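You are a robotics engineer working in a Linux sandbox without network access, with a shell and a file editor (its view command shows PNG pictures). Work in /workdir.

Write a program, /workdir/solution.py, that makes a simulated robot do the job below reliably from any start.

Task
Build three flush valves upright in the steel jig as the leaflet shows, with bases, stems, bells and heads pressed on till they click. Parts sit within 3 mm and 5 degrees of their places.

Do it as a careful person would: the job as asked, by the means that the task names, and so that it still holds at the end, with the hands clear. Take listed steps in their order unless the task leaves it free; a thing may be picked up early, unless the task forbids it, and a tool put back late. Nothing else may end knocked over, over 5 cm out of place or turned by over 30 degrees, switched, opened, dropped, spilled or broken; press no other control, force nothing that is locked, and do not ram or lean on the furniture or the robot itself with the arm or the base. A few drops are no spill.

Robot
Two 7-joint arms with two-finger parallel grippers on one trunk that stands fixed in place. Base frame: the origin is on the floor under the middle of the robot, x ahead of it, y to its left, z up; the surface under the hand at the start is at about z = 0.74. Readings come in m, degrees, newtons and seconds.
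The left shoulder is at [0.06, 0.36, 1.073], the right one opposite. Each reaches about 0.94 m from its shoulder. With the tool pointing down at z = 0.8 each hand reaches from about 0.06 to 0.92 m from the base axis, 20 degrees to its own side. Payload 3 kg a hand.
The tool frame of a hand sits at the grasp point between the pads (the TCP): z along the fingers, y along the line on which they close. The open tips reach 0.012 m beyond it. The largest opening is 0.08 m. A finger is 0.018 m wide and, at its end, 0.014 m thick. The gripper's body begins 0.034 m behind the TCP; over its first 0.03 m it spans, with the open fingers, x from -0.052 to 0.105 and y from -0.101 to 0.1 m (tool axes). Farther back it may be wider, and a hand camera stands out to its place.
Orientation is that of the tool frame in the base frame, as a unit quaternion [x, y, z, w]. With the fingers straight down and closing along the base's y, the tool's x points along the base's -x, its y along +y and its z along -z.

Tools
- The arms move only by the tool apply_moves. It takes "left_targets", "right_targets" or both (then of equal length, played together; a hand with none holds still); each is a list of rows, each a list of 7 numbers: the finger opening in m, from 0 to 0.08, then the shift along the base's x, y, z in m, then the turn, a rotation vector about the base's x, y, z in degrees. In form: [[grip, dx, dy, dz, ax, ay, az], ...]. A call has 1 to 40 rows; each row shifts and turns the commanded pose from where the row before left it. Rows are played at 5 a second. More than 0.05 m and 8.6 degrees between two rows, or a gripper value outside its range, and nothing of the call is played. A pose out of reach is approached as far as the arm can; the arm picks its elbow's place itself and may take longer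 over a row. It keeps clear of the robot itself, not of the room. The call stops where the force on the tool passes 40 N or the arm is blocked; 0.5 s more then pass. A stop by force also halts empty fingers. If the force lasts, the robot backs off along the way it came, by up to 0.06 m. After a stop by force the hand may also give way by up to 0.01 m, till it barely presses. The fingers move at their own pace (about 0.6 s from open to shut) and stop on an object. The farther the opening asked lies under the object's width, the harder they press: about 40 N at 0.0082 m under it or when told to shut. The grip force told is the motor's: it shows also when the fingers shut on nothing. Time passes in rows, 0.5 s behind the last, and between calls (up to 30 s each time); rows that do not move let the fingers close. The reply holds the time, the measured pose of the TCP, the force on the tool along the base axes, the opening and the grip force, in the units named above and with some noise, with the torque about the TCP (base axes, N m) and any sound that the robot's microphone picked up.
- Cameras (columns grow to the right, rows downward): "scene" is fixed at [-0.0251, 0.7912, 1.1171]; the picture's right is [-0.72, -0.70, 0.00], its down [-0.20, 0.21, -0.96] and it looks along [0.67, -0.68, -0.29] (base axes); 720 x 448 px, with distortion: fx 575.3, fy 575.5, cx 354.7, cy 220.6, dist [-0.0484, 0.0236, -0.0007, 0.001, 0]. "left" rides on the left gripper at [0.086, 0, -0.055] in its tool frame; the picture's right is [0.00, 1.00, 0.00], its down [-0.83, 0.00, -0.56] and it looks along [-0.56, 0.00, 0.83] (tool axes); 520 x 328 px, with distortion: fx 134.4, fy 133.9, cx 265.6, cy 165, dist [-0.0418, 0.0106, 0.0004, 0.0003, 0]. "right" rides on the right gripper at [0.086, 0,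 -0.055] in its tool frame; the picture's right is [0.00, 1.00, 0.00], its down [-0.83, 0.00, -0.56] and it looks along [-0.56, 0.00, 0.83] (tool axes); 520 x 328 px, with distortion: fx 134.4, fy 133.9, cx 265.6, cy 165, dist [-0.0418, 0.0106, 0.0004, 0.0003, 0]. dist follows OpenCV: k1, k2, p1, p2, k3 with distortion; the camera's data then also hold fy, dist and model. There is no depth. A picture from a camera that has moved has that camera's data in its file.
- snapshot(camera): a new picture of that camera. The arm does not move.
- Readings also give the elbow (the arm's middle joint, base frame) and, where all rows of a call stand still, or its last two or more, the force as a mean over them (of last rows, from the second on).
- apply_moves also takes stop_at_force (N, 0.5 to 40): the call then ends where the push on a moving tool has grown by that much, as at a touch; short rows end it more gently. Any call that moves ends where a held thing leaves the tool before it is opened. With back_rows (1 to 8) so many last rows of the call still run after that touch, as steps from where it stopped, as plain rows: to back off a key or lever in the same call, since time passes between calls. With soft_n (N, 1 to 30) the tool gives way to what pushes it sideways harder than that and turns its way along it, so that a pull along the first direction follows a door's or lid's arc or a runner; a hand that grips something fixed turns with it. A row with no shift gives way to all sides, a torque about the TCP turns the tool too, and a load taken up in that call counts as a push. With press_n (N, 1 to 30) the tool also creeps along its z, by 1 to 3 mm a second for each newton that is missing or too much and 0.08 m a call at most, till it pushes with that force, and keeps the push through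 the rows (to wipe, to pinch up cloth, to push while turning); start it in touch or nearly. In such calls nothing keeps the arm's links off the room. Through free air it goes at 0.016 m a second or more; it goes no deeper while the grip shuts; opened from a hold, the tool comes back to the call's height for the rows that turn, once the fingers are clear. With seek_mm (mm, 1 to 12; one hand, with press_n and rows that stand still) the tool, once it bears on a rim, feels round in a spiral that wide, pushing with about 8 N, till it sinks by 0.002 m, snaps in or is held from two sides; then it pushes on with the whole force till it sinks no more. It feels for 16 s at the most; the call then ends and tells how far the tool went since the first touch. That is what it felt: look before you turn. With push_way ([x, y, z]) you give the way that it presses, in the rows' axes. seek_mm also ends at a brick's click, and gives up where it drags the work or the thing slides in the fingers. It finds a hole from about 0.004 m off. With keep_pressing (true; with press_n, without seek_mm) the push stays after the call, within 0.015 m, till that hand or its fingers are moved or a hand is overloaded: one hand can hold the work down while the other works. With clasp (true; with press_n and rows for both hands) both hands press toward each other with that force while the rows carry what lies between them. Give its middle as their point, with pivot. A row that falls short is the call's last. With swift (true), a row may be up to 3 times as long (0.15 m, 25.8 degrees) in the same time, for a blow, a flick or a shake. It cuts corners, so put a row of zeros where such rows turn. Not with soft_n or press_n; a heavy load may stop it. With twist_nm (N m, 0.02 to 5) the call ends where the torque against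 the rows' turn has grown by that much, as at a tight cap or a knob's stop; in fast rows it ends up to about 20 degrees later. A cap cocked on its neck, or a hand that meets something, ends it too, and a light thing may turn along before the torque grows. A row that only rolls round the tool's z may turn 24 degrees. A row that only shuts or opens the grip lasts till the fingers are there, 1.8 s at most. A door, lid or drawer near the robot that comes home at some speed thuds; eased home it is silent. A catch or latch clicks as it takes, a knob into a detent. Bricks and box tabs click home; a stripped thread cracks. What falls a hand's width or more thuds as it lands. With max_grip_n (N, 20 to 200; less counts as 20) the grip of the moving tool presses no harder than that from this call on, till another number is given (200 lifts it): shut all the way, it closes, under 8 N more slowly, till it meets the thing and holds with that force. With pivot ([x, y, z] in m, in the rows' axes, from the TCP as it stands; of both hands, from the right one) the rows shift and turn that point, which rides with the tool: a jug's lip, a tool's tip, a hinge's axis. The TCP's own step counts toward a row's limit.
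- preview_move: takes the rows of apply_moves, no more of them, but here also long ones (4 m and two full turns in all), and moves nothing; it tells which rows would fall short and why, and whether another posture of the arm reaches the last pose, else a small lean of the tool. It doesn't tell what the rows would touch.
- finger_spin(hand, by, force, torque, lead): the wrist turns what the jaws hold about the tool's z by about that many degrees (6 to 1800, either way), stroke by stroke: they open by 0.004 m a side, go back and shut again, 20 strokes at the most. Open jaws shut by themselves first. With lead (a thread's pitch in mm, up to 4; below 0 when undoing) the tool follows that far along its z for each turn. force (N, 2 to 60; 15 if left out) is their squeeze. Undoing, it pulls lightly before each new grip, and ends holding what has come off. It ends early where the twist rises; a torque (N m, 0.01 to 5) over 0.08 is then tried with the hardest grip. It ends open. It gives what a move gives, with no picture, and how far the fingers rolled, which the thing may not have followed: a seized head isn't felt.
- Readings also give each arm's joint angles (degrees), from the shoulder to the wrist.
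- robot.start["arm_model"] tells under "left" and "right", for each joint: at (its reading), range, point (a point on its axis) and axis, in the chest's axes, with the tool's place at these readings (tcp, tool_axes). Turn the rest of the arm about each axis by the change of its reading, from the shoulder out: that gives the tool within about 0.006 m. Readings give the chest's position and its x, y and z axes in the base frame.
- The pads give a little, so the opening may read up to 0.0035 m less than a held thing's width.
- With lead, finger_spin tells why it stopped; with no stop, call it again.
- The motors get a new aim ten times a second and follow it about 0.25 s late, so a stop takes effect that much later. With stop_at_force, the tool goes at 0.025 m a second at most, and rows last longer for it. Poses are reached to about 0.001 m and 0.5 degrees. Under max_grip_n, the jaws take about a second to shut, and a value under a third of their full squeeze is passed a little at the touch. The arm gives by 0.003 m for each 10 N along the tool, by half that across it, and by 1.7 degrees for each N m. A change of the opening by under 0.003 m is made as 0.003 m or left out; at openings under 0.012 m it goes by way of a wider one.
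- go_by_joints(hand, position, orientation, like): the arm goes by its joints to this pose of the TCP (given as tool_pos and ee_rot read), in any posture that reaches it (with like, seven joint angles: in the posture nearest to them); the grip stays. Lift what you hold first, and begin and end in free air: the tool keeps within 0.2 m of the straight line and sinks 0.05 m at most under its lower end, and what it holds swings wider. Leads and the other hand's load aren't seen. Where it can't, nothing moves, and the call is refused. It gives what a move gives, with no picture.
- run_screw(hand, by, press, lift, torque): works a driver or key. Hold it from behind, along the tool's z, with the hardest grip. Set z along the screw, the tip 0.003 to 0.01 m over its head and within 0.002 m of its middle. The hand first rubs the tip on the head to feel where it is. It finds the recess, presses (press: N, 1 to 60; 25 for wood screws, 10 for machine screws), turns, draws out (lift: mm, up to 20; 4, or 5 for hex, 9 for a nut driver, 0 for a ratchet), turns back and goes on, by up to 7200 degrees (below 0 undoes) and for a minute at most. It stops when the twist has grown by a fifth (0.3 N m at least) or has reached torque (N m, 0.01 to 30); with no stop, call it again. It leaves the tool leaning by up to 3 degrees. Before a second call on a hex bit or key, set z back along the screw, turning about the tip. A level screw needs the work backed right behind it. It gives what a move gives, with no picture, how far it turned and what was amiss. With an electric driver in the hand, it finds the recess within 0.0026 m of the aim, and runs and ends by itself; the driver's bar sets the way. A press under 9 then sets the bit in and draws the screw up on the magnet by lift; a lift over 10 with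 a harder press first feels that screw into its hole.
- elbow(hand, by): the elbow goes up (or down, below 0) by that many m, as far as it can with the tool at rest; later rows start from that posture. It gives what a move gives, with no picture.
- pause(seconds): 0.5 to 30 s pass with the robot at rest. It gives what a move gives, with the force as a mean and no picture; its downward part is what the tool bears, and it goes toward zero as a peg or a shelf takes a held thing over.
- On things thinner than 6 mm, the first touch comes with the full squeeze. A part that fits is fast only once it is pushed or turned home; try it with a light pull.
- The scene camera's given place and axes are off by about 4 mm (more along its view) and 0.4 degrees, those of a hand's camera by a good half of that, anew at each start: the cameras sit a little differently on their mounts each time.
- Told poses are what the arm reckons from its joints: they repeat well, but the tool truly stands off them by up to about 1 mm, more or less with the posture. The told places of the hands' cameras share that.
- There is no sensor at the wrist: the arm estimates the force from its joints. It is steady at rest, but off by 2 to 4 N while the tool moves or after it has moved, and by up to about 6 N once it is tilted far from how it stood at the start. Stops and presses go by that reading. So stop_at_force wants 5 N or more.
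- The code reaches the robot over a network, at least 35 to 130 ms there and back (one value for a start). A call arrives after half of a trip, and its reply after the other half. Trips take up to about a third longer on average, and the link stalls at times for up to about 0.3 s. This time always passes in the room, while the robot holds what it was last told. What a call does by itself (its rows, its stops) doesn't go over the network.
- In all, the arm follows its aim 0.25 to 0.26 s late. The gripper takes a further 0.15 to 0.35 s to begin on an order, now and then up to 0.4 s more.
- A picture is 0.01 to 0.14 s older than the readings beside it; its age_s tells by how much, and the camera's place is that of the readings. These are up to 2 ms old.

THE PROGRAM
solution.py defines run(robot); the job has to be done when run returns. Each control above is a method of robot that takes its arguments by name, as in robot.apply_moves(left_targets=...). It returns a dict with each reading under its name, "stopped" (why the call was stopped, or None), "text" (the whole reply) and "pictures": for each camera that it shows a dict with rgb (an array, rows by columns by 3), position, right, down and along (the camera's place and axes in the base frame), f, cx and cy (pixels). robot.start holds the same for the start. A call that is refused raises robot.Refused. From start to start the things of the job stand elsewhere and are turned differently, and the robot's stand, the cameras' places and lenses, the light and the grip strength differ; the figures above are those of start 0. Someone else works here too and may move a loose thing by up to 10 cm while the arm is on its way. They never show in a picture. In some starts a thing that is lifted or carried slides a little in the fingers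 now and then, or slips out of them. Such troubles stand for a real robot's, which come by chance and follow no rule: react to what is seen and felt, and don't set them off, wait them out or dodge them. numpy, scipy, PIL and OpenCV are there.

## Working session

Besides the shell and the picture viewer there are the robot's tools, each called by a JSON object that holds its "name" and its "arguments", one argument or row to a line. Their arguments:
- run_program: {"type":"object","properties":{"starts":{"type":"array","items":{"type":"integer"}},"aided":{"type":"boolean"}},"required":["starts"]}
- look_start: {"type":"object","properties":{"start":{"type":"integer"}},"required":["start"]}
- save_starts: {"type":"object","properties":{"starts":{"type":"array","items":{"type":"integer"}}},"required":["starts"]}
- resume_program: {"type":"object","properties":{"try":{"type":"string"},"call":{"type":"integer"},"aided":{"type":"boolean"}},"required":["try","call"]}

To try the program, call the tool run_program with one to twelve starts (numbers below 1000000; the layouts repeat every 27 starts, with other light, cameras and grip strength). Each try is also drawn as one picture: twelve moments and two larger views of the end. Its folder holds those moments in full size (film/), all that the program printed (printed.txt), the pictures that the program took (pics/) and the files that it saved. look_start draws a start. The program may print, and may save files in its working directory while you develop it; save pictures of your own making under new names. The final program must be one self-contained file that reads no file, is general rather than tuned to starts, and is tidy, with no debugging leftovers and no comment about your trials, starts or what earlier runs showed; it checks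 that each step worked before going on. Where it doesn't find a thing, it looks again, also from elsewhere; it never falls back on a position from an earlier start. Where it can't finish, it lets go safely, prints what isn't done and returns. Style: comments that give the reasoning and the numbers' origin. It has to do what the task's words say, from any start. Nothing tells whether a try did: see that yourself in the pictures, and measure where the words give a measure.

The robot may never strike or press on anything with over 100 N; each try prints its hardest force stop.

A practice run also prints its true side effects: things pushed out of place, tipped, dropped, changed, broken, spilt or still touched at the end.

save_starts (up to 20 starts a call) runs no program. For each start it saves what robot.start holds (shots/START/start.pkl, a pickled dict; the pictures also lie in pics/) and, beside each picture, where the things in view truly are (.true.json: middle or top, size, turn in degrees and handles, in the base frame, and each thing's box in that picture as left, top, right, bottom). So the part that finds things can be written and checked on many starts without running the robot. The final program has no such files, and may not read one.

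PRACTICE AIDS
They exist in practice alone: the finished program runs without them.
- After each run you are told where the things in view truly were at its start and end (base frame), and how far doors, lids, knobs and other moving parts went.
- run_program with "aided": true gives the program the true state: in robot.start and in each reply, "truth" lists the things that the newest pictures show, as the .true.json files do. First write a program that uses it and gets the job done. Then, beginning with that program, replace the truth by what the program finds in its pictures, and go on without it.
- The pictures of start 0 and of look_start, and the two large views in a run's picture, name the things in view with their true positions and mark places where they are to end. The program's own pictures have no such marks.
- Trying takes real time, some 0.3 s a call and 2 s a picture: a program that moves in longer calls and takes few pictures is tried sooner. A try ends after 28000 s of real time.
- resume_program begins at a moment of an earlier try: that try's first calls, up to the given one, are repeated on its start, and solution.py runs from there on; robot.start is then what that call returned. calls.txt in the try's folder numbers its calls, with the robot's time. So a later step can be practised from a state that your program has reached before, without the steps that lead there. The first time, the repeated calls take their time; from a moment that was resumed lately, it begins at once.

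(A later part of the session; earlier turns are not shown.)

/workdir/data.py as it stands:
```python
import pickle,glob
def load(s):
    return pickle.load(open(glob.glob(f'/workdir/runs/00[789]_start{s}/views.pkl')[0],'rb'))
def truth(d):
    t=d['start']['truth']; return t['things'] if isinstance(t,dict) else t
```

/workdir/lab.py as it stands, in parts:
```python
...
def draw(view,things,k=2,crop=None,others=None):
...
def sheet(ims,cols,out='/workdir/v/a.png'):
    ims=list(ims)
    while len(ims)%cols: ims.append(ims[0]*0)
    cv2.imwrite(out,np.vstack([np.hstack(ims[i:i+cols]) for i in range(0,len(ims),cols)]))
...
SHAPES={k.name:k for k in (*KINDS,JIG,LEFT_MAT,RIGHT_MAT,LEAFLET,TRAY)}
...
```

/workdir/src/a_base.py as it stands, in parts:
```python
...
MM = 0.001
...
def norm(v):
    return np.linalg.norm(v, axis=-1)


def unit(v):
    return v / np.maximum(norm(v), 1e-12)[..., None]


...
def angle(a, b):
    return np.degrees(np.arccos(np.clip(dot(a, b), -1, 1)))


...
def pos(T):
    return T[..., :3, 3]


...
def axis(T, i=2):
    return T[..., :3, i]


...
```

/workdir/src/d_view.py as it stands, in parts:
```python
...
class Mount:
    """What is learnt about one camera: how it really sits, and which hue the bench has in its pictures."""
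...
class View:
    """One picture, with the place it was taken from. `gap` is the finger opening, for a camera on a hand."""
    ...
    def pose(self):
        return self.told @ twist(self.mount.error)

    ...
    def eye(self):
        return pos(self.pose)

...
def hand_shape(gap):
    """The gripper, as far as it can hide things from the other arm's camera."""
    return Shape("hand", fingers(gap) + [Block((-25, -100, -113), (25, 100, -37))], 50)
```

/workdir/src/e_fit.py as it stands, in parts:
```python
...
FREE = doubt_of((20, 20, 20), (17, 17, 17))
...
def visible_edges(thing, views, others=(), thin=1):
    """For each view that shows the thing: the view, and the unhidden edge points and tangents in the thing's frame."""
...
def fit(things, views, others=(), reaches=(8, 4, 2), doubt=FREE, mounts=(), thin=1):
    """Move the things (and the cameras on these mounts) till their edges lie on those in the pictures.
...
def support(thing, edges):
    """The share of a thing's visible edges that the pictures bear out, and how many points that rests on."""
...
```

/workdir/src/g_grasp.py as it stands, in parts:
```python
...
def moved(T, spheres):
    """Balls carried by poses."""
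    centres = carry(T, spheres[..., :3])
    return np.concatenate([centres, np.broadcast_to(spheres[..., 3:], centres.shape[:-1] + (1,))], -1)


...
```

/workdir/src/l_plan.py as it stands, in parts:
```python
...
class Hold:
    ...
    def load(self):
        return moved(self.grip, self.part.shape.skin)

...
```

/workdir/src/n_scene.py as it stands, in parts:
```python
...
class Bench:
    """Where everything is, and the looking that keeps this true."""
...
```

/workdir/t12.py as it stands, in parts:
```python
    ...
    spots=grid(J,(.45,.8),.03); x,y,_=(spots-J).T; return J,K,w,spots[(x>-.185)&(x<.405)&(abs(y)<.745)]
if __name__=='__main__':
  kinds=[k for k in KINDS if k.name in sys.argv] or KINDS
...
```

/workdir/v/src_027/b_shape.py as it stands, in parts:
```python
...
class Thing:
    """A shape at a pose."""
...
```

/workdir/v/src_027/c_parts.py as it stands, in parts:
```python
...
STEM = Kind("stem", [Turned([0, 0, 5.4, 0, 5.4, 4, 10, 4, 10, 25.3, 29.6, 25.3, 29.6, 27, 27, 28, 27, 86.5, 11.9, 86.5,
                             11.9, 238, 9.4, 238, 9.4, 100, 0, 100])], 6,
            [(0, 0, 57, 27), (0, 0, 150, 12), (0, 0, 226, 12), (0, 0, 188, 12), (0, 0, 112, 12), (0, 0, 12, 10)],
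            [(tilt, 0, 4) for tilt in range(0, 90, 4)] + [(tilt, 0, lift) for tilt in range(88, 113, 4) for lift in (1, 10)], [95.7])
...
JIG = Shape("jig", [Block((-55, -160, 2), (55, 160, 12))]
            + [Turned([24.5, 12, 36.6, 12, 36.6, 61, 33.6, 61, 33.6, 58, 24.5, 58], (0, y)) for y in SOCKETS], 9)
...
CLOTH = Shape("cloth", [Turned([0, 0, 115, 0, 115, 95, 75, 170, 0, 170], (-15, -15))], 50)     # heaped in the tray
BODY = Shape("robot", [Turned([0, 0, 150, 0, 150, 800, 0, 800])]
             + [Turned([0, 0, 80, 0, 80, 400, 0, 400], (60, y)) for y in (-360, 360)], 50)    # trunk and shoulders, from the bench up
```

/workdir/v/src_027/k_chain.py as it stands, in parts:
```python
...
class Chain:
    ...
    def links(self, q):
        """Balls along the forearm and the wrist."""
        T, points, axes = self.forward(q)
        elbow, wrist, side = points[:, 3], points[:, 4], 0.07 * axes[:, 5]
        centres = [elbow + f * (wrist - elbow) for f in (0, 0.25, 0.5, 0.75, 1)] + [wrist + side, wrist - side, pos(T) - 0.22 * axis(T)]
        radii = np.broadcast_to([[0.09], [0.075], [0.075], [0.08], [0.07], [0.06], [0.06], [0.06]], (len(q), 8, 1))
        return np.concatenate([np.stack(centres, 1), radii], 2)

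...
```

```bash
cd /workdir && cut -c1-190 runs/029_start15/log.txt | awk 'NR>110'
```

```text
599 seen #53 seal sup 0.72 0.72/38 [-0.8  0.1  1.6  2.6  1.   0. ] err[-1.5  0.5  0.7]/0 *0.71@2 0.69@2 0.71@2
602 seen #54 seal sup 0.81 0.72/38 [-0.7  0.   1.4  2.5  1.   0. ] err[-1.3  0.4  0.5]/0 0.79@2 0.79@2
607 grip gap 57.2 11.8 [ 0.2 -0.4 -0.3  0.1 -0.2  0. ] [-1.5 -0.2 -0.1]
610 held #55 seal sup 0.57/29 [ 0.1 -0.   0.7  0.1  0.3  0. ] err[-1.8 -0.2 -0.5]/0 0.59@4 0.54@2 
615 held #56 seal sup 0.62/29 [ 0.7 -0.9  0.1  0.6 -0.3 -0. ] err[-1.   1.4 -0.7]/1 0.63@6 0.61@3 
618 held #57 seal sup 0.63/29 [-0.3 -0.4  0.2 -0.5  0.2  0. ] err[-1.1  1.9 -0.2]/0 0.61@4 0.59@2 
618 sight sup 0.58/80 [0.1 0.7] err[-0.2  1.3  0.2]/0 | held [-0.  0.  0. -0.  0.  0.] err[-1.   1.9 -0.2]/0
621 above seal [-0.2 -0.6 41.1] F [-0.3  0.5 -0.3] 
623 touch seal [ 0.  -0.5 28.9] F [-1.5 -0.3 -0.6] STOP
633 inspect #58 seal sup 0.71/53 [ 0.6 -1.7 -2.2] tilt 2.6 err[-0.4  0.1 -3.3]/0
633 plan ----- seal left h10 p0 cost 0.5  [718.4 283.5 759.9] call 494 real 712 s
640 seen #59 seal sup 0.73 0.73/37 [-0.4  1.3  0.  -0.6 -0.  -0. ] err[-1.   1.7 -0. ]/0 
642 seen #60 seal sup 0.79 0.69/37 [-0.6  1.2 -0.  -0.8  0.1 -0. ] err[-1.1  1.7 -0.1]/0 
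650 grip gap 56.9 11.6 [ 0.3 -0.1 -0.  -0.2  0.2 -0.4] [-1.  -1.8 -0.4]
653 held #61 seal sup 0.60/27 [ 1.3  0.3 -1.2  0.3  0.6 -0. ] err[-1.   2.8  1.1]/0 0.59@4 
656 held #62 seal sup 0.63/30 [-4.6 -0.5  4.1  0.8 -2.8 -0. ] err[-0.1 -1.  -2.8]/1 *0.58@7 0.61@2 0.60@5 
659 held #63 seal sup 0.62/29 [ 0.2 -0.1 -0.2  0.   0.2  0. ] err[-0.7 -1.4 -2.8]/3  
659 sight sup 0.51/75 [0.  0.1] err[-0.2  0.7  0.2]/0 | held [ 0.2 -0.  -0.1 -0.   0.1  0. ] err[-0.8 -1.2 -2.6]/3
663 above seal [-0.2  1.1 39.5] F [-1.2  0.3 -0.8] 
665 touch seal [ 0.6  1.4 27.6] F [-1.2 -0.2  0.5] STOP
675 inspect #64 seal sup 0.70/54 [ 0.5  1.5 -2.4] tilt 1.3 err[-0.6  0.  -3.5]/0
675 plan ----- stem right h120 p60 cost 1.3  [ 831.3 -162.9  864.9] call 533 real 768 s
687 seen #65 stem sup 0.63 0.63/113 [-0.6  7.1  0.3 -0.1 -0.1  0. ] err[-0.5  7.4 -0.8]/0 0.59@3 0.61@3 0.61@2
687 trouble TROUBLE the stem lies otherwise than planned for call 539 [ 829.  -215.7  971.7]
690 plan ----- stem right h156 p-45 cost 1.4  [ 830.5 -155.6  865.2] call 541 real 781 s
699 seen #66 stem sup 0.60 0.60/128 [-0.1 -5.8 -0.4  0.5 -0.  -0. ] err[-0.7  0.6 -1.3]/0 *0.21@7 0.59@2
699 trouble TROUBLE the stem lies otherwise than planned for call 546 [ 804.9 -120.6  946. ]
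702 plan ----- stem right h120 p59 cost 1.3  [ 830.3 -162.4  864.7] call 548 real 791 s
711 seen #67 stem sup 0.67 0.67/114 [ 0.6  8.  -1.3 -0.4 -0.1  0. ] err[-0.3  9.4 -2.6]/0 *0.62@3 0.66@3
711 trouble TROUBLE the stem lies otherwise than planned for call 553 [ 827.3 -215.6  970.7]
715 plan ----- stem right h156 p-45 cost 1.4  [ 830.7 -153.6  863.4] call 555 real 801 s
723 seen #68 stem sup 0.58 0.58/127 [-1.1 -7.2  0.6  0.6  0.1 -0. ] err[-1.2  1.  -2. ]/0 *0.23@10 0.55@2 0.54@2
723 trouble TROUBLE the stem lies otherwise than planned for call 560 [ 805.1 -119.7  943.2]
727 plan ----- stem right h120 p59 cost 1.3  [ 829.8 -162.   864. ] call 562 real 810 s
735 seen #69 stem sup 0.64 0.64/112 [ 0.5  5.4  1.5 -0.2  0.   0. ] err[-0.7  7.  -0.4]/0 0.62@3 0.63@4 0.65@4
738 seen #70 stem sup 0.66 0.63/99 [ 0.7  6.3  1.6 -0.2 -0.   0. ] err[-0.6  7.8 -0.4]/0 *0.62@2 0.65@3 0.62@4
741 seen #71 stem sup 0.66 0.63/92 [ 0.6  4.3  2.  -1.3  0.   0. ] err[-0.6  8.   0. ]/0 *0.61@4 0.65@3 0.64@3
741 trouble TROUBLE the stem lies otherwise than planned for call 573 [ 828.3 -190.4  886.5]
744 plan ----- stem right h156 p-45 cost 1.4  [ 830.4 -155.   866. ] call 575 real 826 s
754 seen #72 stem sup 0.59 0.59/125 [ 0.1 -4.8  0.2  1.1 -0.2  0. ] err[-1.   0.9  0.3]/0 *0.24@12 0.57@2
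754 trouble TROUBLE the stem lies otherwise than planned for call 581 [ 804.8 -119.6  945.9]
757 plan ----- stem right h120 p59 cost 1.2  [ 830.  -162.1  866.3] call 583 real 836 s
765 seen #73 stem sup 0.63 0.63/112 [ 0.1  5.8 -1.6 -0.5  0.1  0. ] err[-0.7  7.8 -1.3]/0 *0.58@4
765 trouble TROUBLE the stem lies otherwise than planned for call 588 [ 826.5 -214.8  972.6]
768 plan ----- stem right h138 p59 cost 1.2  [ 830.3 -155.2  864.7] call 590 real 844 s
773 seen #74 stem sup 0.72 0.72/113 [ 1.5 -0.3  0.1  0.   0.1 -0. ] err[ 0.9  7.4 -1.2]/0 0.71@4 0.70@2 0.69@3
775 seen #75 stem sup 0.70 0.64/120 [ 1.4  0.4  1.   0.5  0.  -0. ] err[ 0.7  7.2 -0.3]/0 0.70@4 0.68@2 0.67@2
778 seen #76 stem sup 0.71 0.67/115 [ 1.2 -0.9  3.  -0.7  0.3  0. ] err[1.1 8.3 1.6]/0 *0.69@3 0.69@3 0.67@3
785 grip gap 23.4 40.8 [ 0.4 -1.   0.3  0.3 -0.3  0.5] [1.2 0.7 1.5]
789 held #77 stem sup 0.72/68 [ 1.2  1.4 -3.8 -0.3  1.3  0.4] err[0.2 3.2 1.5]/2  
799 post dist 214 along 0.84
801 held #78 stem sup 0.63/143 [-0.4 -1.2 -1.7  0.2 -0.1 -0.4] err[-0.7  2.1  2.5]/2  W
806 held #79 stem sup 0.60/174 [ 0.1  0.6  3.  -0.1 -1.1  0.2] err[-1.5  2.1  1. ]/0 0.60@2 W
806 sight sup 0.62/95 [-0.4  0.6] err[-0.7  1.3  0.3]/0 | held [ 0.2 -0.  -0.4  0.   0.1 -0. ] err[-1.5  1.8  1. ]/0 [ 0.1  0.9 -0.2]
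808 above stem [ 0. -0. 11.] F [ 0.6 -0.1  0.8] 
810 touch stem [0.3 0.4 1.9] F [-0.1  0.6  1.8] STOP
814 HEARD apply  snap
814 press stem [0.7 0.3 0.7] F [ 1.4 -0.3  3.2] STOP
821 plan ----- stem right h103 p-74 cost 3.6  [ 877.1 -398.7  763.6] call 631 real 913 s
827 seen #80 stem sup 0.62 0.62/113 [ 0.2  1.3 -1.  -0.3  0.6 -0.4] err[-1.1  0.2 -0.1]/96 0.61@3
830 seen #81 stem sup 0.63 0.59/108 [-0.1  0.8 -0.7 -0.3  0.6 -0.5] err[-1.6 -0.1  0.2]/96 0.62@2 0.63@3
832 seen #82 stem sup 0.64 0.63/92 [-1.1  0.2 -0.3 -0.2  0.5 -0.5] err[-2.5 -0.6  0.5]/96 0.63@2
837 grip gap 22.3 40.7 [-0.1  0.2 -0.  -0.1  0.  -0.1] [-0.6  1.8  0.3]
841 held #83 stem sup 0.50/24 [-0.7 -0.4 -1.4  0.1 -0.8  0.3] err[-2.  -0.9  0.9]/96 0.49@13 0.48@11 
852 post dist 214 along -0.83
855 held #84 stem sup 0.61/123 [-2.3  4.6  3.2 -0.4  0.1 -1.5] err[ 1.3  1.3 -0.3]/1 *0.59@5 W
860 held #85 stem sup 0.58/142 [-0.8 -0.4  0.5  0.1  0.   0.3] err[ 1.4  1.6 -1.5]/1  W
860 sight sup 0.67/62 [-0.   0.5] err[0.6 0.2 0.3]/0 | held [-0.4 -0.5 -0.7  0.  -0.1  0.2] err[ 1.4  0.9 -1.7]/1 [ 0.8  0.2 -0.1]
863 above stem [ 0.5 -0.9 11.7] F [ 1.6 -0.2  1.5] 
865 touch stem [ 0.3 -0.5  1.5] F [1.1 0.9 2. ] STOP
869 press stem [ 1.3  0.2 -0.4] F [ 1.7 -1.   2.8] STOP
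872 HEARD apply  snap
872 press stem [ 1.9  0.3 -1.4] F [1.6 1.1 5.5] STOP
882 plan ----- stem right h55 p-90E cost 5.5 ASIDE to [559.7 129. ] [ 933.  -203.8  768.1] call 675 real 993 s
897 seen #86 stem sup 0.64 0.64/121 [-1.3  1.7  1.4 -1.1  0.4 -1.1] err[-0.2 -0.   3.1]/95 *0.63@3
900 seen #87 stem sup 0.67 0.65/121 [-1.4  1.7  1.8 -1.2  0.5 -1.2] err[-0.1 -0.1  3.2]/95 *0.66@2
905 grip gap 61.2 41.0 [0.  0.2 0.6 0.  0.2 0.1] [0.6 1.  1.5]
912 held #88 stem sup 0.53/96 [-0.5  1.7  0.2 -1.2  0.  -0.9] err[-1.9 -0.3 -1.3]/94 *0.46@5 0.49@3 0.49@2 
922 held #89 stem sup 0.59/96 [-0.3 -0.9  0.2  0.5  0.   0.5] err[0.6 0.6 0.1]/96 0.56@3 
927 touch stem [ 1.4 -0.3 -0.6] F [ 1.5 -0.8  2. ] STOP
931 placed #90 stem sup 0.56/121 [ 7.1 -0.1  1.   0.   0.1 -1.3] err[-2.1 -0.4  1.3]/96
931 plan ----- stem left h72 p74 cost 0.9  [564.9 128.6 765.3] call 703 real 1045 s
944 seen #91 stem sup 0.68 0.68/126 [ 1.2  1.2 -0.   0.3 -0.   0. ] err[-0.8  0.8  0.7]/96 0.64@3 0.66@2 0.68@3
947 seen #92 stem sup 0.72 0.68/107 [ 1.3  1.3 -0.8  0.  -0.   0. ] err[-0.8  0.9  0.5]/96 0.70@2 0.69@3 0.72@2
949 seen #93 stem sup 0.73 0.68/106 [ 1.2  1.1 -1.5  0.2 -0.  -0. ] err[-0.9  0.7 -0.6]/96 *0.71@2 0.71@3
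957 grip gap 52.6 41.1 [-0.3  0.8 -0.3  0.1 -0.1  0.1] [-1.5 -0.9 -1.3]
961 held #94 stem sup 0.54/67 [-0.2 -1.3 -1.8  0.3  1.1 -1. ] err[ 0.9  0.1 -0.7]/95 *0.52@2 0.54@9 0.51@7 
971 post dist 214 along -0.83
974 held #95 stem sup 0.61/147 [-1.7  0.6  0.3 -0.2 -0.5  0.9] err[-0.7 -0.4  1.2]/1 *0.60@2 0.61@2 0.59@2 W
978 held #96 stem sup 0.57/154 [ 0.5 -0.4  0.2  0.1 -0.2 -0.4] err[0.7 0.4 0.2]/1 0.56@4 0.57@2 0.56@4 W
978 sight sup 0.49/152 [ 0.3 -0.5] err[0.1 0.2 0.2]/0 | held [ 0.1 -0.   0.2 -0.  -0.1  0. ] err[0.6 0.4 0.1]/1 [ 0.   0.2 -0.3]
980 above stem [ 0.   0.1 11. ] F [-2.1 -2.2  1.4] 
982 touch stem [-0.   0.3  3.2] F [-1.3 -2.5  1.5] STOP
986 HEARD apply  snap
986 press stem [ 0.  -0.2  0.1] F [-1.7 -2.7  3.1] STOP
995 plan ----- bell right h74 p-89 cost 1.1  [ 717.5 -447.8  778.4] call 750 real 1121 s
1007 seen #97 bell sup 0.71 0.71/106 [ 0.2 -0.2 -0.3  0.2  0.  -0.3]  0.69@2
1010 seen #98 bell sup 0.74 0.69/112 [ 0.2 -0.  -0.2  0.3  0.  -0.2]  
1012 seen #99 bell sup 0.75 0.72/121 [ 0.2  0.1 -0.5  0.8  0.1 -0.3]  0.74@2
1019 grip gap 65.9 41.0 [ 0.  -0.9  0.2  0.1 -0.1  0.3] [-0.1 -0.8  2.7]
1023 held #100 bell sup 0.66/43 [-0.1 -0.1 -1.2  0.  -1.1 -0.1]   
1030 held #101 bell sup 0.62/45 [ 0.6  1.6  1.5  0.   0.1 -0.6]  *0.55@2 
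1034 held #102 bell sup 0.61/44 [ 0.2 -0.2 -0.3 -0.   0.   0.1]   
1034 sight sup 0.00/0 [0. 0.] err[-0.2  0.7  0. ]/0 | held [ 0.  -0.1 -0.  -0.   0.   0.1] 
1036 above bell [  0.1   0.5 223.6] F [-1.4  3.   1. ] 
1046 touch bell [ 1.2 -0.4  1.2] F [-1.7  3.9  2.8] STOP
1050 HEARD apply  snap
1050 press bell [ 1.8 -0.4  0.2] F [-3.4  1.1  4.8] STOP
1053 plan ----- bell left h89 p-74 cost 2.0  [ 718.8 -161.8  806.4] call 786 real 1195 s
1069 seen #103 bell sup 0.71 0.71/94 [ 0.3  0.3  0.2 -0.2 -0.2  0. ] err[-0.1  1.8  1.6]/0 0.70@3 0.70@3
1073 seen #104 bell sup 0.73 0.73/96 [ 0.3  0.2 -0.3 -0.3 -0.5 -0. ] err[-0.4  1.7  1.1]/0 
1075 seen #105 bell sup 0.78 0.77/98 [ 0.4  0.2 -0.2 -0.3 -0.5 -0. ] err[-0.3  1.7  1.2]/0 
1083 grip gap 66.2 40.6 [ 0.9  1.   0.3 -0.3  0.3  0.4] [-1.4  3.5 -4.7]
1086 held #106 bell sup 0.36/46 [ 0.6 -0.2 -1.9  0.  -0.3  0. ] err[-2.2 -0.4  1.9]/0 0.38@44 0.35@44 0.38@42 
1092 held #107 bell sup 0.41/47 [ 0.9 -0.3  0.9  0.   0.6  0.1] err[-1.2 -1.   2.7]/0 0.39@40 0.41@41 0.40@38 
1096 held #108 bell sup 0.40/47 [ 0.5 -0.2 -0.4  0.  -0.2  0.1] err[-1.3 -0.5  3.4]/1 0.41@40 0.37@40 
1096 sight sup 0.00/0 [0. 0.] err[-1.3  0.7  0. ]/0 | held [ 0.2 -0.1 -0.1  0.   0.   0.1] err[-1.4 -0.4  3.6]/1
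1098 above bell [ -0.1  -0.6 223.3] F [-4.2  3.5 -6.2] 
1108 touch bell [ 0.1 -0.2  4.8] F [-2.6  3.1 -6.1] STOP
1112 HEARD apply  snap
1112 press bell [ 1.7 -0.4  3.6] F [-2.5  3.5 -4.5] STOP
1115 plan ----- bell right h76 p-75 cost 0.7  [ 718.9 -259.9  807.1] call 826 real 1278 s
1127 seen #109 bell sup 0.70 0.70/95 [ 1.2  1.2  2.   1.1 -0.6  0. ] err[0.5 0.2 4.2]/0 *0.69@2
1131 seen #110 bell sup 0.69 0.68/114 [ 0.3  1.  -0.5  0.8 -0.1  0. ] err[0.1 0.4 1.6]/0 0.66@2
1133 seen #111 bell sup 0.70 0.69/103 [ 0.1  0.7 -0.8  0.5  0.1 -0. ] err[0.1 0.4 1.3]/0 
1141 grip gap 65.9 40.6 [ 0.1 -0.7  0.3 -0.2  0.3  0.1] [1.  1.3 1.6]
1144 held #112 bell sup 0.61/50 [-0.3  0.7 -0.6  0.  -0.   0. ] err[-0.1 -0.8  1.2]/0 0.57@2 
1148 held #113 bell sup 0.59/50 [ 0.1 -0.  -0.1 -0.   0.  -0.1] err[ 0.1 -0.6  0.7]/1 0.56@2 0.56@3 
1152 held #114 bell sup 0.60/52 [-0.1 -1.3 -0.2  0.2 -0.1  0.6] err[-0.5 -0.7  1.5]/1 0.57@2 
1152 sight sup 0.00/0 [0. 0.] err[0.6 0.7 0. ]/0 | held [-0.1  0.   0.3  0.   0.1  0. ] err[-0.5 -0.6  1.3]/1
1154 above bell [  0.2  -0.  223. ] F [-1.   1.6  1.7] 
1163 touch bell [-0.4 -0.6  2.4] F [-0.6  0.3  2.9] STOP
1166 HEARD apply  snap
1166 press bell [-0.4 -0.3  1.2] F [-3.   0.2  4. ] STOP
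1169 plan ----- head left h17 p0 cost 1.0  [583.  -19.7 755.1] call 863 real 1348 s
1182 seen #115 head sup 0.67 0.67/111 [-0.8  0.3 -0.2  0.1  0.3  0.4] err[-0.6  0.5  0.9]/0 0.64@2 0.66@2 0.65@2
1184 seen #116 head sup 0.73 0.71/105 [-0.2  0.2 -0.4 -0.2 -0.2  0.3] err[-0.3  0.5  0.6]/0 0.69@2
1191 grip gap 31.0 41.8 [-0.1  0.4 -0.1  0.1  0.1 -0.2] [-2.2 -1.5 -0.3]
1194 held #117 head sup 0.62/78 [-0.1  0.1 -0.2 -0.1  0.1  0.2] err[-0.2 -0.   0.6]/0 0.60@2 0.61@3 
1199 held #118 head sup 0.53/77 [-1.3  0.   0.1 -0.   0.4 -0.3] err[0.3 1.4 0.7]/1 0.50@2 
1202 held #119 head sup 0.57/77 [-0.4  0.1  0.3 -0.   0.3 -0.3] err[ 0.4  1.7 -0.1]/1  
1202 sight sup 0.39/30 [-0.   0.1] err[-1.2 -1.3  0. ]/0 | held [-0.1  0.1  0.1 -0.   0.  -0.2] err[ 0.5  1.8 -0.2]/1
1206 above head [-0.1  0.3 34. ] F [ 0.2 -0.4  0.9] 
1210 touch head [0.4 0.6 9.1] F [-1.2 -0.2  1.8] STOP
1215 HEARD apply  snap
1215 press head [ 1.6  0.2 -0.3] F [-1.6  0.9  2.7] STOP
1218 plan ----- head right h17 p20 cost 1.6  [ 608.8 -265.5  761.4] call 899 real 1417 s
1228 seen #120 head sup 0.73 0.73/105 [-0.2  0.8  0.3  0.5  0.6  0.1] err[-0.2  1.2  1.6]/0 0.70@2
1231 seen #121 head sup 0.74 0.69/112 [-0.2  0.9  0.4  0.6  0.7  0.1] err[-0.2  1.3  1.7]/0 
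1238 grip gap 31.0 40.8 [ 0.2 -0.8  0.4  0.1 -0.1  0.1] [1.1 0.6 1.2]
1241 held #122 head sup 0.52/58 [ 0.1  0.1 -0.5 -0.1 -0.3  1. ] err[-0.4  1.4  0.9]/0 0.51@7 0.51@11 0.49@10 
1247 held #123 head sup 0.54/57 [-1.  -0.5  0.8 -0.3  0.7  1.5] err[0.4 1.9 0.5]/0 0.51@3 0.51@4 
1250 held #124 head sup 0.57/55 [ 0.9 -0.  -0.4  0.1  0.4 -0.2] err[-0.3  1.3  1.5]/2 0.55@4 0.54@3 
1250 sight sup 0.47/37 [ 0.8 -0.1] err[-0.7  0.6  0. ]/0 | held [ 0.5  0.  -0.3  0.1  0.4  0.2] err[-0.7  0.8  1.7]/2
1251 above head [ 0.  -0.3 33.7] F [ 0.6 -0.6  1.9] 
1255 touch head [-0.2 -0.1 11.1] F [0.8 0.9 2.3] STOP
1259 press head [-0.4 -0.2  8.4] F [0.9 0.1 3.4] STOP
1265 HEARD apply  snap
1265 press head [ 0.1 -0.   1.2] F [0.3 2.1 3.8] STOP
1268 plan ----- head right h17 p0 cost 0.9  [ 610.8 -509.9  755.1] call 932 real 1491 s
1275 seen #125 head sup 0.71 0.71/111 [-0.1 -0.3 -0.3 -0.9 -0.6 -0.5]  0.69@2
1277 seen #126 head sup 0.74 0.72/103 [ 0.1 -0.7 -0.5 -2.1 -1.3 -0.6]  0.71@3 0.70@3
1285 grip gap 31.3 41.0 [ 0.   0.  -0.   0.   0.2 -0.1] [-0.2 -0.2  1.1]
1288 held #127 head sup 0.64/78 [-2.5  1.6 -0.1 -1.1 -3.  -1.2]  *0.60@3 
1293 held #128 head sup 0.59/74 [ 1.  -0.  -1.6 -0.1 -2.1 -0.1]  0.55@4 0.57@2 
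1297 held #129 head sup 0.55/74 [ 0.3 -0.  -0.4 -0.  -0.2 -0.1]  0.52@3 0.54@4 0.53@3 
1297 sight sup 0.51/31 [0.6 0.2] err[-1.   0.8  0. ]/0 | held [ 0.2 -0.  -0.2 -0.  -0.2  0. ] 
1299 above head [ 1.   0.5 34.5] F [ 0.2  1.3 -0.4] 
1302 touch head [-0.   0.9 18.7] F [0.7 0.9 1.7] STOP
1307 press head [ 0.2  1.1 12.3] F [-0.7  2.8  3.2] STOP
1313 HEARD apply  snap
1313 press head [0.8 0.4 1.8] F [-0.4  1.1  3.9] STOP
1333 head #130 sup 0.68/182 [ 1.2  1.3 -1.2 -0.1 -0.6  1.7] err[ 0.3  0.9 -1.1]/0 
1341 head #131 sup 0.61/190 [ 1.2  1.4 -1.   3.6 -0.4  5.6] err[ 0.4  1.2 -2. ]/2 *0.51@8 0.58@5 0.58@4
1354 grip gap 31.3 41.3 [ 0.6 -0.1 -0.1  0.2 -0.1 -0.3] [-0.9  0.8 -0.7]
1365 head #132 sup 0.66/190 [ 1.6 -0.1 -1.   0.3 -1.2 -0.7] err[ 0.8  0.4 -1. ]/1 
1375 head #133 sup 0.57/182 [ 1.4 -0.6  0.   0.   0.1  1.4]  0.54@4
1381 end real 1632 s
```

```bash
cd /workdir && cut -c1-190 runs/029_start0/log.txt | tail -62; cat lab.py | head -60; cat dm.py
```

```text
900 inspect #75 seal sup 0.74/53 [-0.8 -0.5 -2.1] tilt 0.8 err[ 1.8  1.6 -3.3]/0
900 plan ----- seal left h10 p0 cost 0.7  [569.8 427.8 759.7] call 691 real 928 s
907 seen #76 seal sup 0.74 0.74/38 [-0.2  1.5  0.  -0.  -0.1  0. ] err[ 0.6  2.3 -0.2]/0 
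909 seen #77 seal sup 0.81 0.74/37 [-0.   1.5 -0.3 -0.4 -1.2  0. ] err[ 0.7  2.3 -0.5]/0 0.80@2
914 grip gap 56.7 6.1 [ 0.3 -0.   0.3  0.3 -0.2  0.2] [ 1.7 -0.3  0.2]
917 held #78 seal sup 0.64/29 [ 3.   1.1 -2.9 -1.3  2.8 -0. ] err[-2.   4.   1.9]/1 *0.54@5 0.60@2 0.63@4 
922 held #79 seal sup 0.63/29 [-0.7  0.   0.7  0.5  0.7 -0. ] err[-1.6  3.6  0.8]/2 0.62@3 0.60@4 
926 held #80 seal sup 0.62/29 [ 0.1 -0.1 -0.1 -0.   0.2 -0. ] err[-1.1  3.9  1.2]/2 0.60@2 0.61@2 0.59@4 
926 sight sup 0.59/84 [-0.3  0.6] err[0.6 1.7 0.2]/0 | held [ 0.1 -0.  -0.1 -0.   0.1 -0. ] err[-1.2  3.9  1.3]/2
928 above seal [-0.4 -0.1 40.3] F [1.3 1.8 1.1] 
930 touch seal [-0.2 -0.4 31.7] F [0.3 0.1 0.8] STOP
939 inspect #81 seal sup 0.72/55 [ 2.2 -1.9 -2.1] tilt 3.0 err[ 1.4  0.9 -3.6]/0
939 plan ----- stem right h213 p0 cost 0.9  [ 689.4 -223.   866.3] call 727 real 970 s
952 seen #82 stem sup 0.67 0.67/123 [ 0.5  0.8  2.   0.7 -0.6 -0. ] err[-0.3 -0.6  2.3]/0 *0.64@2 0.64@4 0.65@3
954 seen #83 stem sup 0.69 0.67/124 [-0.4  0.2  1.7  0.7  0.2  0. ] err[ 0.4 -1.1  2. ]/0 *0.68@4 0.68@2 0.68@5
961 grip gap 23.7 40.1 [ 0.1 -0.5  0.6  0.3  0.1 -0.1] [-1.1 -0.2  0.5]
965 held #84 stem sup 0.57/106 [ 0.4  0.  -1.2  0.   0.2  0. ] err[ 0.4 -0.8  2.5]/0 0.57@11 
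972 post dist 207 along -0.78
974 held #85 stem sup 0.64/217 [ 0.3  0.7  2.2 -0.1  1.2  0. ] err[-0.1  0.4  0.6]/1 *0.61@5 0.62@4 W
979 held #86 stem sup 0.63/212 [ 2.2 -0.6 -2.2  0.4  0.3 -0. ] err[ 0.1 -0.6  2.1]/1 0.63@2 0.62@2 0.63@2 W
979 sight sup 0.52/132 [0.5 0.2] err[1.4 0.3 0.2]/0 | held [ 0.7  0.7 -0.9 -0.2  0.2  0. ] err[-0.1 -1.   3. ]/1 [-0.   1.   0.7]
981 above stem [ 0.   0.1 10.7] F [-1.6 -0.6 -1.3] 
983 touch stem [0.  0.4 7.6] F [-1.7 -0.9 -0.2] STOP
987 press stem [-0.1  0.   7.6] F [-0.5 -0.1  1.1] STOP
991 press stem [ 0.3 -1.   6.6] F [-1.8  0.3  0.1] STOP
996 HEARD apply  snap
996 press stem [1.1 1.7 3.2] F [-1.1 -0.5  1.7] STOP
1003 plan ----- stem right h57 p-89 cost 2.9  [ 888.  -384.1  762.5] call 769 real 1066 s
1013 seen #87 stem sup 0.63 0.63/108 [ 0.9  0.  -1.8 -0.2 -1.  -0.3] err[ 0.9  0.2 -0.1]/96 0.61@4 0.64@3 0.63@6
1015 seen #88 stem sup 0.66 0.65/100 [ 1.4 -0.3 -0.7 -0.1 -0.5 -0.2] err[ 1.4  0.1 -0. ]/96 0.66@4 0.63@5
1018 seen #89 stem sup 0.67 0.64/102 [ 1.9 -0.5 -0.2 -0.1 -0.4 -0.2] err[ 1.9 -0.1  0.2]/96 0.67@4 0.65@3
1024 grip gap 52.5 40.1 [ 0.1  0.2  0.6  0.1  0.4 -0.2] [-0.3  0.3 -0.3]
1027 held #90 stem sup 0.68/64 [-4.3 -0.3  0.   0.   0.7  0.1] err[-2.7 -0.4  1.9]/96 *0.58@7 0.64@2 
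1040 post dist 256 along -0.93
1042 held #91 stem sup 0.65/187 [ 3.3 -0.6  2.1  0.  -0.5  0.3] err[0.8 0.1 0.1]/0 0.63@3 W
1048 held #92 stem sup 0.64/160 [-1.7 -0.2  0.   0.  -0.8  0.2] err[ 2.7 -0.3 -0.6]/1 *0.60@2 W
1048 sight sup 0.46/47 [0.1 0.3] err[1.9 0.3 0.2]/0 | held [ 0.8  0.1 -0.1 -0.   0.1 -0.1] err[ 2.4 -0.3  0.2]/1 [-0.4  0.5  0.7]
1051 above stem [ 0.6 -0.5 11.7] F [-4.9  0.5 -5.1] 
1053 touch stem [ 1.  -0.7  2.7] F [-5.4  1.3 -4.2] STOP
1057 HEARD apply  snap
1057 press stem [ 2.2 -0.2 -0.3] F [-5.6 -1.1 -0.6] STOP
1064 plan ----- stem right h155 p90 cost 1.6  [ 715.6 -294.   767.6] call 811 real 1142 s
1073 seen #93 stem sup 0.79 0.79/102 [ 0.1 -1.3  0.2  0.1 -0.   0.7] err[ 0.3  0.1 -0.1]/98 
1075 seen #94 stem sup 0.81 0.76/82 [ 0.2 -1.5  0.6  0.1  0.1  0.7] err[ 0.3 -0.2 -0.1]/98 
1078 seen #95 stem sup 0.83 0.79/79 [ 0.2 -1.5  0.6  0.1  0.1  0.6] err[ 0.3 -0.2 -0. ]/98 
1082 grip gap 22.7 39.6 [-0.3 -0.4 -0.3 -0.   0.1 -0.1] [-0.4  0.4  2. ]
1087 held #96 stem sup 0.68/39 [ 0.5  0.   1.4 -0.  -0.8  0.1] err[ 0.5 -0.2  0.6]/98 0.65@6 0.67@7 
1105 post dist 214 along 0.65
1107 held #97 stem sup 0.60/127 [-3.5 -0.5 14.6 -0.  -3.8 -0.4] err[-1.5  1.6  2.2]/4 *0.34@11 0.57@2 0.58@2 W
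1129 post dist 214 along 0.73
1131 held #98 stem sup 0.61/132 [ 0.3  0.  -0.5  0.   0.3  0. ] err[-1.3  1.8  2. ]/0 0.58@5 0.61@2 W
1136 held #99 stem sup 0.59/158 [ 1.1  0.2 -0.1 -0.  -0.1  0.1] err[-0.5  1.8  0.7]/1 0.58@2 W
1136 sight sup 0.69/66 [0.2 0.5] err[1.8 1.6 0.3]/0 | held [ 0.5 -0.  -0.4  0.  -0.2 -0.1] err[-0.3  1.1  0.3]/1 [ 0.8  0.6 -0.5]
1139 above stem [ 0.1 -0.2 11.9] F [-0.5  2.9  0.8] 
1141 touch stem [-0.4  0.6  1.7] F [-2.4  5.1  2.6] STOP
1144 HEARD apply  snap
1144 press stem [0.1 1.1 0.5] F [-2.8  2.2  2.6] STOP
1145 trouble TROUBLE there is no free way for the arm call 863 [ 591.8 -101.3  965. ]
1145 trouble TROUBLE there is no free way for the arm call 863 [ 591.8 -101.3  965. ]
1145 trouble TROUBLE there is no free way for the arm call 863 [ 591.8 -101.3  965. ]
1145 trouble TROUBLE there is no free way for the arm call 863 [ 591.8 -101.3  965. ]
1157 end real 1262 s
import glob,time,pickle,sys
for f in sorted(glob.glob('/workdir/src/*.py')): exec(compile(open(f).read(),f,'exec'))
import data
np.set_printoptions(precision=4,suppress=True,linewidth=200)
def loadviews(s):
    d=data.load(s); M={'left':Mount(2.5,.3),'right':Mount(2.5,.3),'scene':Mount(5,.45)}
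    V=[View(c,M[c['hand']],.08) for c in d['views']]
    for v,c in zip(V,d['views']): v.hand=c['hand']
    sc=View(d['start']['pictures']['scene'],M['scene']); sc.hand='scene'
    return d,M,V,sc
def draw(view,things,k=2,crop=None,others=None):
    im=cv2.resize(view.rgb[:,:,::-1],None,fx=k,fy=k,interpolation=cv2.INTER_CUBIC)
    for t in things:
        for v,p,tg in visible_edges(t,[view],things if others is None else others):
            P=carry(t.pose,p);o,s,*_=view.measure(P,tg@rot(t.pose).T,2*MM)
            for u,oo,ss in zip(view.project(P)[1],o,s):
                c=(0,255,0) if abs(oo)<.7 and ss>1.2 else (0,0,255)
                cv2.circle(im,tuple(np.round(((u+.5)*k-.5)*16).astype(int)),int(8*k/2),c,-1,cv2.LINE_AA,4)
    if crop is not None:
        u=(view.project(crop[0][None])[1][0]*k).astype(int);w=crop[1]
        im=cv2.copyMakeBorder(im,w,w,w,w,cv2.BORDER_CONSTANT);u=np.clip(u,0,[im.shape[1]-2*w,im.shape[0]-2*w]);im=im[u[1]:u[1]+2*w,u[0]:u[0]+2*w]
    return im
def sheet(ims,cols,out='/workdir/v/a.png'):
    ims=list(ims)
    while len(ims)%cols: ims.append(ims[0]*0)
    cv2.imwrite(out,np.vstack([np.hstack(ims[i:i+cols]) for i in range(0,len(ims),cols)]))
def alltruth(d):
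    out=[]
    for t in [d['start']['truth']]+[c['truth'] for c in d['views']]:
        t=t['things'] if isinstance(t,dict) else t
        for x in t:
            if not any(x['name']==y['name'] and norm(np.subtract(x['centre'],y['centre']))<.008 for y in out): out.append(x)
    return out
def furnish(d,M,V):
    jig=find_furniture(JIG,d['J'],.02,[0],[V[3],V[14],V[25],V[26]])
    fit([jig],V[14:21]+V[25:],doubt=STANDING,mounts=[M['left'],M['right']],reaches=(6,4,3,2,2));J=pos(jig.pose)
    R,L=V[:16],V[21:27];K=[jig]
    for sh,at,vs in((LEFT_MAT,(-.016,.32,0),L[:4]),(RIGHT_MAT,(-.018,-.32,0),[V[i] for i in(1,4,11,12)]),(LEAFLET,(.165,0,0),[V[i] for i in(3,7,10,13,23,25)]),(TRAY,(.222,-.66,0),[V[i] for i in(5,6,8,9,10,11)])):
        K.append(find_furniture(sh,J+at,.04,[-4,0,4],vs,K))
    return J,K,R,L
SHAPES={k.name:k for k in (*KINDS,JIG,LEFT_MAT,RIGHT_MAT,LEAFLET,TRAY)}
def loadworld(s,M=None):
    w=pickle.load(open(f'/workdir/v/w{s}.pkl','rb'))
    if M:
        for k in M: M[k].error=w['err'][k]
    return w['J'],[Thing(SHAPES[n],T) for n,T in w['things']]
def topmap(K,extra=(),k=330,label=''):
    im=np.full((int(.86*k),int(.92*k),3),40,np.uint8); J=pos(K[0].pose)
    px=lambda p:np.c_[(J[1]+.2-p[:,1])*k,(J[0]+.52-p[:,0])*k].astype(np.int32)
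    for t in sorted(K,key=lambda t:(isinstance(t.shape,Kind),t.middle[2])):
        col={'stem':(0,200,255),'bell':(255,255,255),'head':(255,100,255)}.get(t.shape.name,(110,110,110))
        if t.shape is STEM and t.pose[2,2]>.3: col=(0,0,255)
        if t.shape is BELL and t.pose[2,2]>.8: col=(255,200,100)
        pts=np.concatenate([e[0][None] for p in t.shape.pieces for e in p.edges(.003)]+[np.linspace([0,0,0],[0,0,t.shape.high[2]],60)])
        for u in px(carry(t.pose,pts)): cv2.circle(im,tuple(u),0,col)
    a=np.radians(np.arange(-90,90)); 
    for r in (.8,.89): cv2.polylines(im,[px(np.c_[.06+r*np.cos(a),-.36+r*np.sin(a)])],False,(0,120,0))
    for p,c in extra:
        for u in px(p): cv2.circle(im,tuple(u),0,c)
    cv2.putText(im,label,(2,14),0,.5,(0,255,0)); return im
# usage: dm.py RUN[:start] n1 n2 ... [f|z]  -> v/a.png  (montage of overlay pictures; f full, z zoom)
import sys,glob,cv2,numpy as np,os
run=glob.glob('runs/%03d_start%s'%(int(sys.argv[1].split(':')[0]),sys.argv[1].split(':')[1] if ':' in sys.argv[1] else '*'))[0]
args=sys.argv[2:]; full='f' in args; zoom='z' in args; args=[a for a in args if a.isdigit()]
ims=[]
for n in args:
    f=glob.glob(run+'/d%03d_*.jpg'%int(n))[0]; im=cv2.imread(f)
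    if zoom: im=cv2.resize(im[150:400,290:510],None,fx=1.7,fy=1.7,interpolation=cv2.INTER_CUBIC)
    elif not full: im=im[:400,190:610]
    else: im=cv2.resize(im[:420],(624,336),interpolation=cv2.INTER_AREA)
    cv2.putText(im,os.path.basename(f)[:-4],(3,14),0,.5,(0,255,255),1); ims.append(im)
cols=min(len(ims),2 if full else 3)
while len(ims)%cols: ims.append(ims[0]*0)
cv2.imwrite('v/a.png',np.vstack([np.hstack(ims[i:i+cols]) for i in range(0,len(ims),cols)]))
```

```bash
cd /workdir && cat >> lab.py <<'EOF'
# ---- loader for the run pickles
SHAPES.update(robot=BODY,cloth=CLOTH)
def _view(v,mounts):
    key=v['error'].tobytes()
    if key not in mounts:
        m=Mount(1.5,.2); m.error=m.expected=v['error']; m.bench=[v['bench']]; mounts[key]=m
    w=View.__new__(View); w.mount=mounts[key]; w.told,w.focal,w.centre,w.dist=v['told'],v['focal'],v['centre'],v['dist']
    w.rgb=cv2.imdecode(v['png'],1); w.open=np.unpackbits(v['open'])[:w.rgb.shape[0]*w.rgb.shape[1]].reshape(w.rgb.shape[:2])
    w.hue=np.log(cv2.GaussianBlur(w.rgb.astype(np.float32),(0,0),.8)+4)@np.float32([.95,-.63,-.32]); return w
def loadstate(run,start,n):
    f='/workdir/runs/%03d_start%d/'%(run,start)+(n if isinstance(n,str) else 's%03d.pkl'%n)
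    d=pickle.load(open(f,'rb')); mounts={}
    s=SimpleNamespace(**d); TH=lambda l:[Thing(SHAPES[n],T) for n,T in l]
    s.world,s.things=TH(d['world']),TH(d['things']); s.views=[_view(v,mounts) for v in d['views']]
    s.loose=[t for t in s.world if any(n==t.shape.name and np.allclose(T,t.pose) for n,T in d['loose'])]
    if s.things:
        p=s.things[0]; s.known=[t for t in s.world if not(t.shape is p.shape and norm(t.middle-p.middle)<.02)]
        s.holder=next((a for a in s.arms.values() if a['held']),None)
        if s.holder: s.known.append(Thing(hand_shape(s.holder['gap']),s.holder['pose']))
    return s
def terr(s,t):
    c=[x for x in s.truth if t.shape.name in x['name']]
    if not c: return np.full(3,np.nan)
    x=min(c,key=lambda x:norm(t.middle-x['centre'])); return (t.middle-x['centre'])*1e3 if norm(t.middle-x['centre'])<.1 else np.full(3,np.nan)
class FakeRobot:
    class Refused(Exception): pass
    def __init__(s,start): s.start=pickle.load(open('/workdir/shots/%d/start.pkl'%start,'rb'))
def loadbench(s,start):
    b=Bench(FakeRobot(start)); b.world.things=s.world; b.loose=s.loose; b.jig=next(t for t in s.world if t.shape is JIG); b.world.wall=b.jig.pose[0,3]+.46
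    for a in b.arms:
        d=s.arms[a.side]; a.q,a.pose,a.gap=d['q'],d['pose'],d['gap']
        if d['held']: a.held=SimpleNamespace(shape=SHAPES[d['held'][0]],pose=d['held'][1],width=a.gap,opening=.08)
        a.body=np.vstack([a.links(a.q[None])[0],moved(a.pose,a.load())])
    return b
def note(*a): pass
EOF
cat > t20.py <<'EOF'
from lab import *
ims=[]
for n in (65,66,74,76):
    s=loadstate(29,15,n); p=s.things[0]; v=s.views[-1]
    tr=Thing(STEM,pose(pos(p.pose)-terr(s,p)*MM,np.eye(3)))
    print(n,terr(s,p),v.eye,angle(axis(p.pose),Z),[round(support(t,visible_edges(t,s.views,s.known))[0],3) for t in(p,tr)])
    ims+= [draw(v,[p],4,(p.middle,330),s.known),draw(v,[tr],4,(p.middle,330),s.known)]
sheet([cv2.resize(i,None,fx=.75,fy=.75,interpolation=cv2.INTER_AREA) for i in ims[:2]+ims[6:]],2)
EOF
export OMP_NUM_THREADS=1 OPENBLAS_NUM_THREADS=1; python t20.py
```

```text
65 [-0.5368  7.3509 -0.8274] [ 0.8237 -0.305   0.9254] 0.3121635327413704 [np.float64(0.628), np.float64(0.44)]
66 [-0.695   0.5652 -1.2597] [ 0.8198 -0.1387  1.045 ] 0.38195260940491993 [np.float64(0.602), np.float64(0.543)]
74 [ 0.9481  7.3782 -1.1796] [ 0.7982 -0.2934  0.9178] 0.22945403162093317 [np.float64(0.721), np.float64(0.511)]
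76 [1.0666 8.2621 1.6225] [ 0.8021 -0.2777  0.8588] 0.9236226053045646 [np.float64(0.713), np.float64(0.441)]
```

View /workdir/v/a.png

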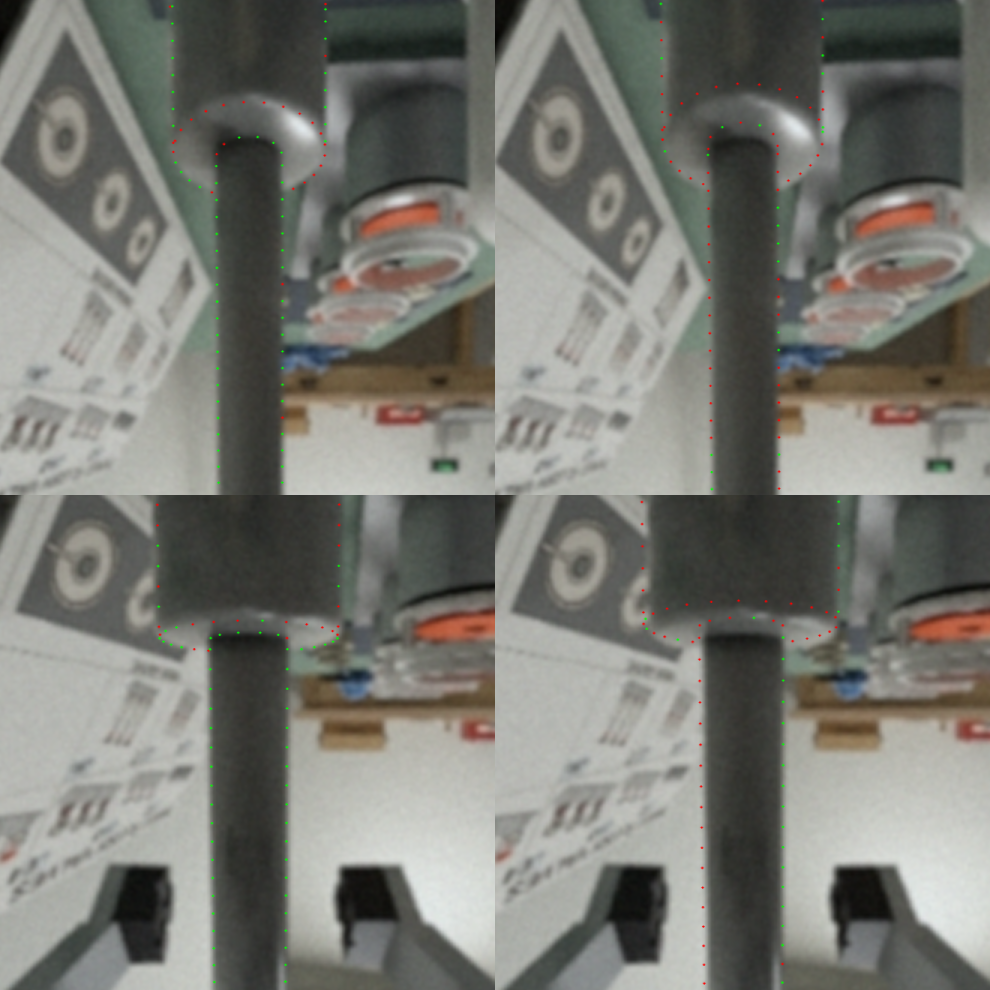

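```bash
cd /workdir && cat > t21.py <<'EOF'
from lab import *
import re
def cases(run,start,tags):
    for l in open('/workdir/runs/%03d_start%d/log.txt'%(run,start)):
        m=re.match(r'\d+ (\w+) #(\d+)',l)
        if m and m[1] in tags: yield run,start,int(m[2]),m[1]
def mk(power,big=0):
    def edges(self):
        image=self.rgb.astype(np.float32)+6
        if big:
            level=cv2.GaussianBlur(image.mean(2),(0,0),big)
        image=image**power*(.5/power)/100**(power-.5)
        image = cv2.GaussianBlur(cv2.resize(image, None, fx=2, fy=2, interpolation=cv2.INTER_CUBIC), (0, 0), 0.9)
        gx, gy = cv2.Sobel(image, -1, 1, 0, scale=0.25), cv2.Sobel(image, -1, 0, 1, scale=0.25)
        vectors = cv2.GaussianBlur(np.dstack([(gx * gx - gy * gy).sum(2), 2 * (gx * gy).sum(2)]), (0, 0), 0.7)
        if big:
            level=cv2.resize(cv2.GaussianBlur(((self.rgb.astype(np.float32)+6).mean(2)/100)**power,(0,0),big)**((power-.5)/power),None,fx=2,fy=2)
            vectors/=level[...,None]**2
        size = np.sqrt(np.hypot(vectors[..., 0], vectors[..., 1])) + 1e-6
        return vectors / (size * (2 * np.percentile(size[::4, ::4], 30) + 0.06))[..., None]
    return edges
if __name__=='__main__':
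    C=[c for st in (0,15) for c in cases(29,st,('seen',))]
    S=[loadstate(*c[:3]) for c in C]; S=[s for s in S if np.isfinite(terr(s,s.things[0])).all()]
    for power,big in ((.5,0),(1,0),(1,4),(1.5,4),(2.2,4)):
        out={}
        for s in S:
            for v in s.views: v.edges=mk(power,big)(v)
            p=s.things[0]; t=Thing(p.shape,p.pose); fit([t],s.views,s.known,(4,3,2,2),FREE)
            e=terr(s,t); u=unit(t.middle-s.views[-1].eye); out.setdefault(p.shape.name,[]).append([e@u,norm(e-(e@u)*u),t.support,e[2]])
            for v in s.views: del v.edges
        print(power,big,' | '.join('%s d%.1f+-%.1f l%.1f s%.2f'%(k,np.mean(a,0)[0],np.std(a,0)[0],np.mean(a,0)[1],np.mean(a,0)[2]) for k,a in out.items()),flush=True)
EOF
export OMP_NUM_THREADS=1 OPENBLAS_NUM_THREADS=1; time python t21.py
```

```text
0.5 0 washer d-1.0+-1.5 l1.6 s0.70 | base d-0.9+-0.3 l1.6 s0.70 | seal d-0.6+-0.3 l2.1 s0.77 | stem d1.5+-5.1 l1.4 s0.68 | bell d-2.3+-1.2 l1.5 s0.71 | head d0.6+-1.3 l1.3 s0.72
1 0 washer d-1.6+-1.7 l1.6 s0.66 | base d-0.5+-0.3 l1.6 s0.72 | seal d0.3+-0.3 l2.1 s0.76 | stem d1.3+-4.2 l1.3 s0.68 | bell d-1.5+-0.7 l1.5 s0.73 | head d1.3+-1.0 l1.3 s0.71
1 4 washer d-1.3+-1.6 l1.6 s0.69 | base d-0.7+-0.3 l1.6 s0.71 | seal d0.0+-0.3 l2.1 s0.76 | stem d1.4+-4.6 l1.3 s0.68 | bell d-1.8+-0.9 l1.5 s0.73 | head d1.1+-1.0 l1.3 s0.71
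1.5 4 washer d-1.7+-1.9 l1.5 s0.70 | base d-0.4+-0.4 l1.6 s0.71 | seal d0.8+-0.3 l2.1 s0.76 | stem d1.3+-4.1 l1.3 s0.68 | bell d-1.3+-0.7 l1.5 s0.74 | head d1.8+-0.7 l1.3 s0.69
2.2 4 washer d-2.3+-2.2 l1.5 s0.67 | base d-0.1+-0.4 l1.6 s0.71 | seal d1.8+-0.3 l2.2 s0.75 | stem d1.4+-3.3 l1.2 s0.68 | bell d-0.7+-0.4 l1.6 s0.76 | head d2.4+-0.5 l1.3 s0.66
real	0m41.657s
user	0m39.442s
sys	0m3.104s
```

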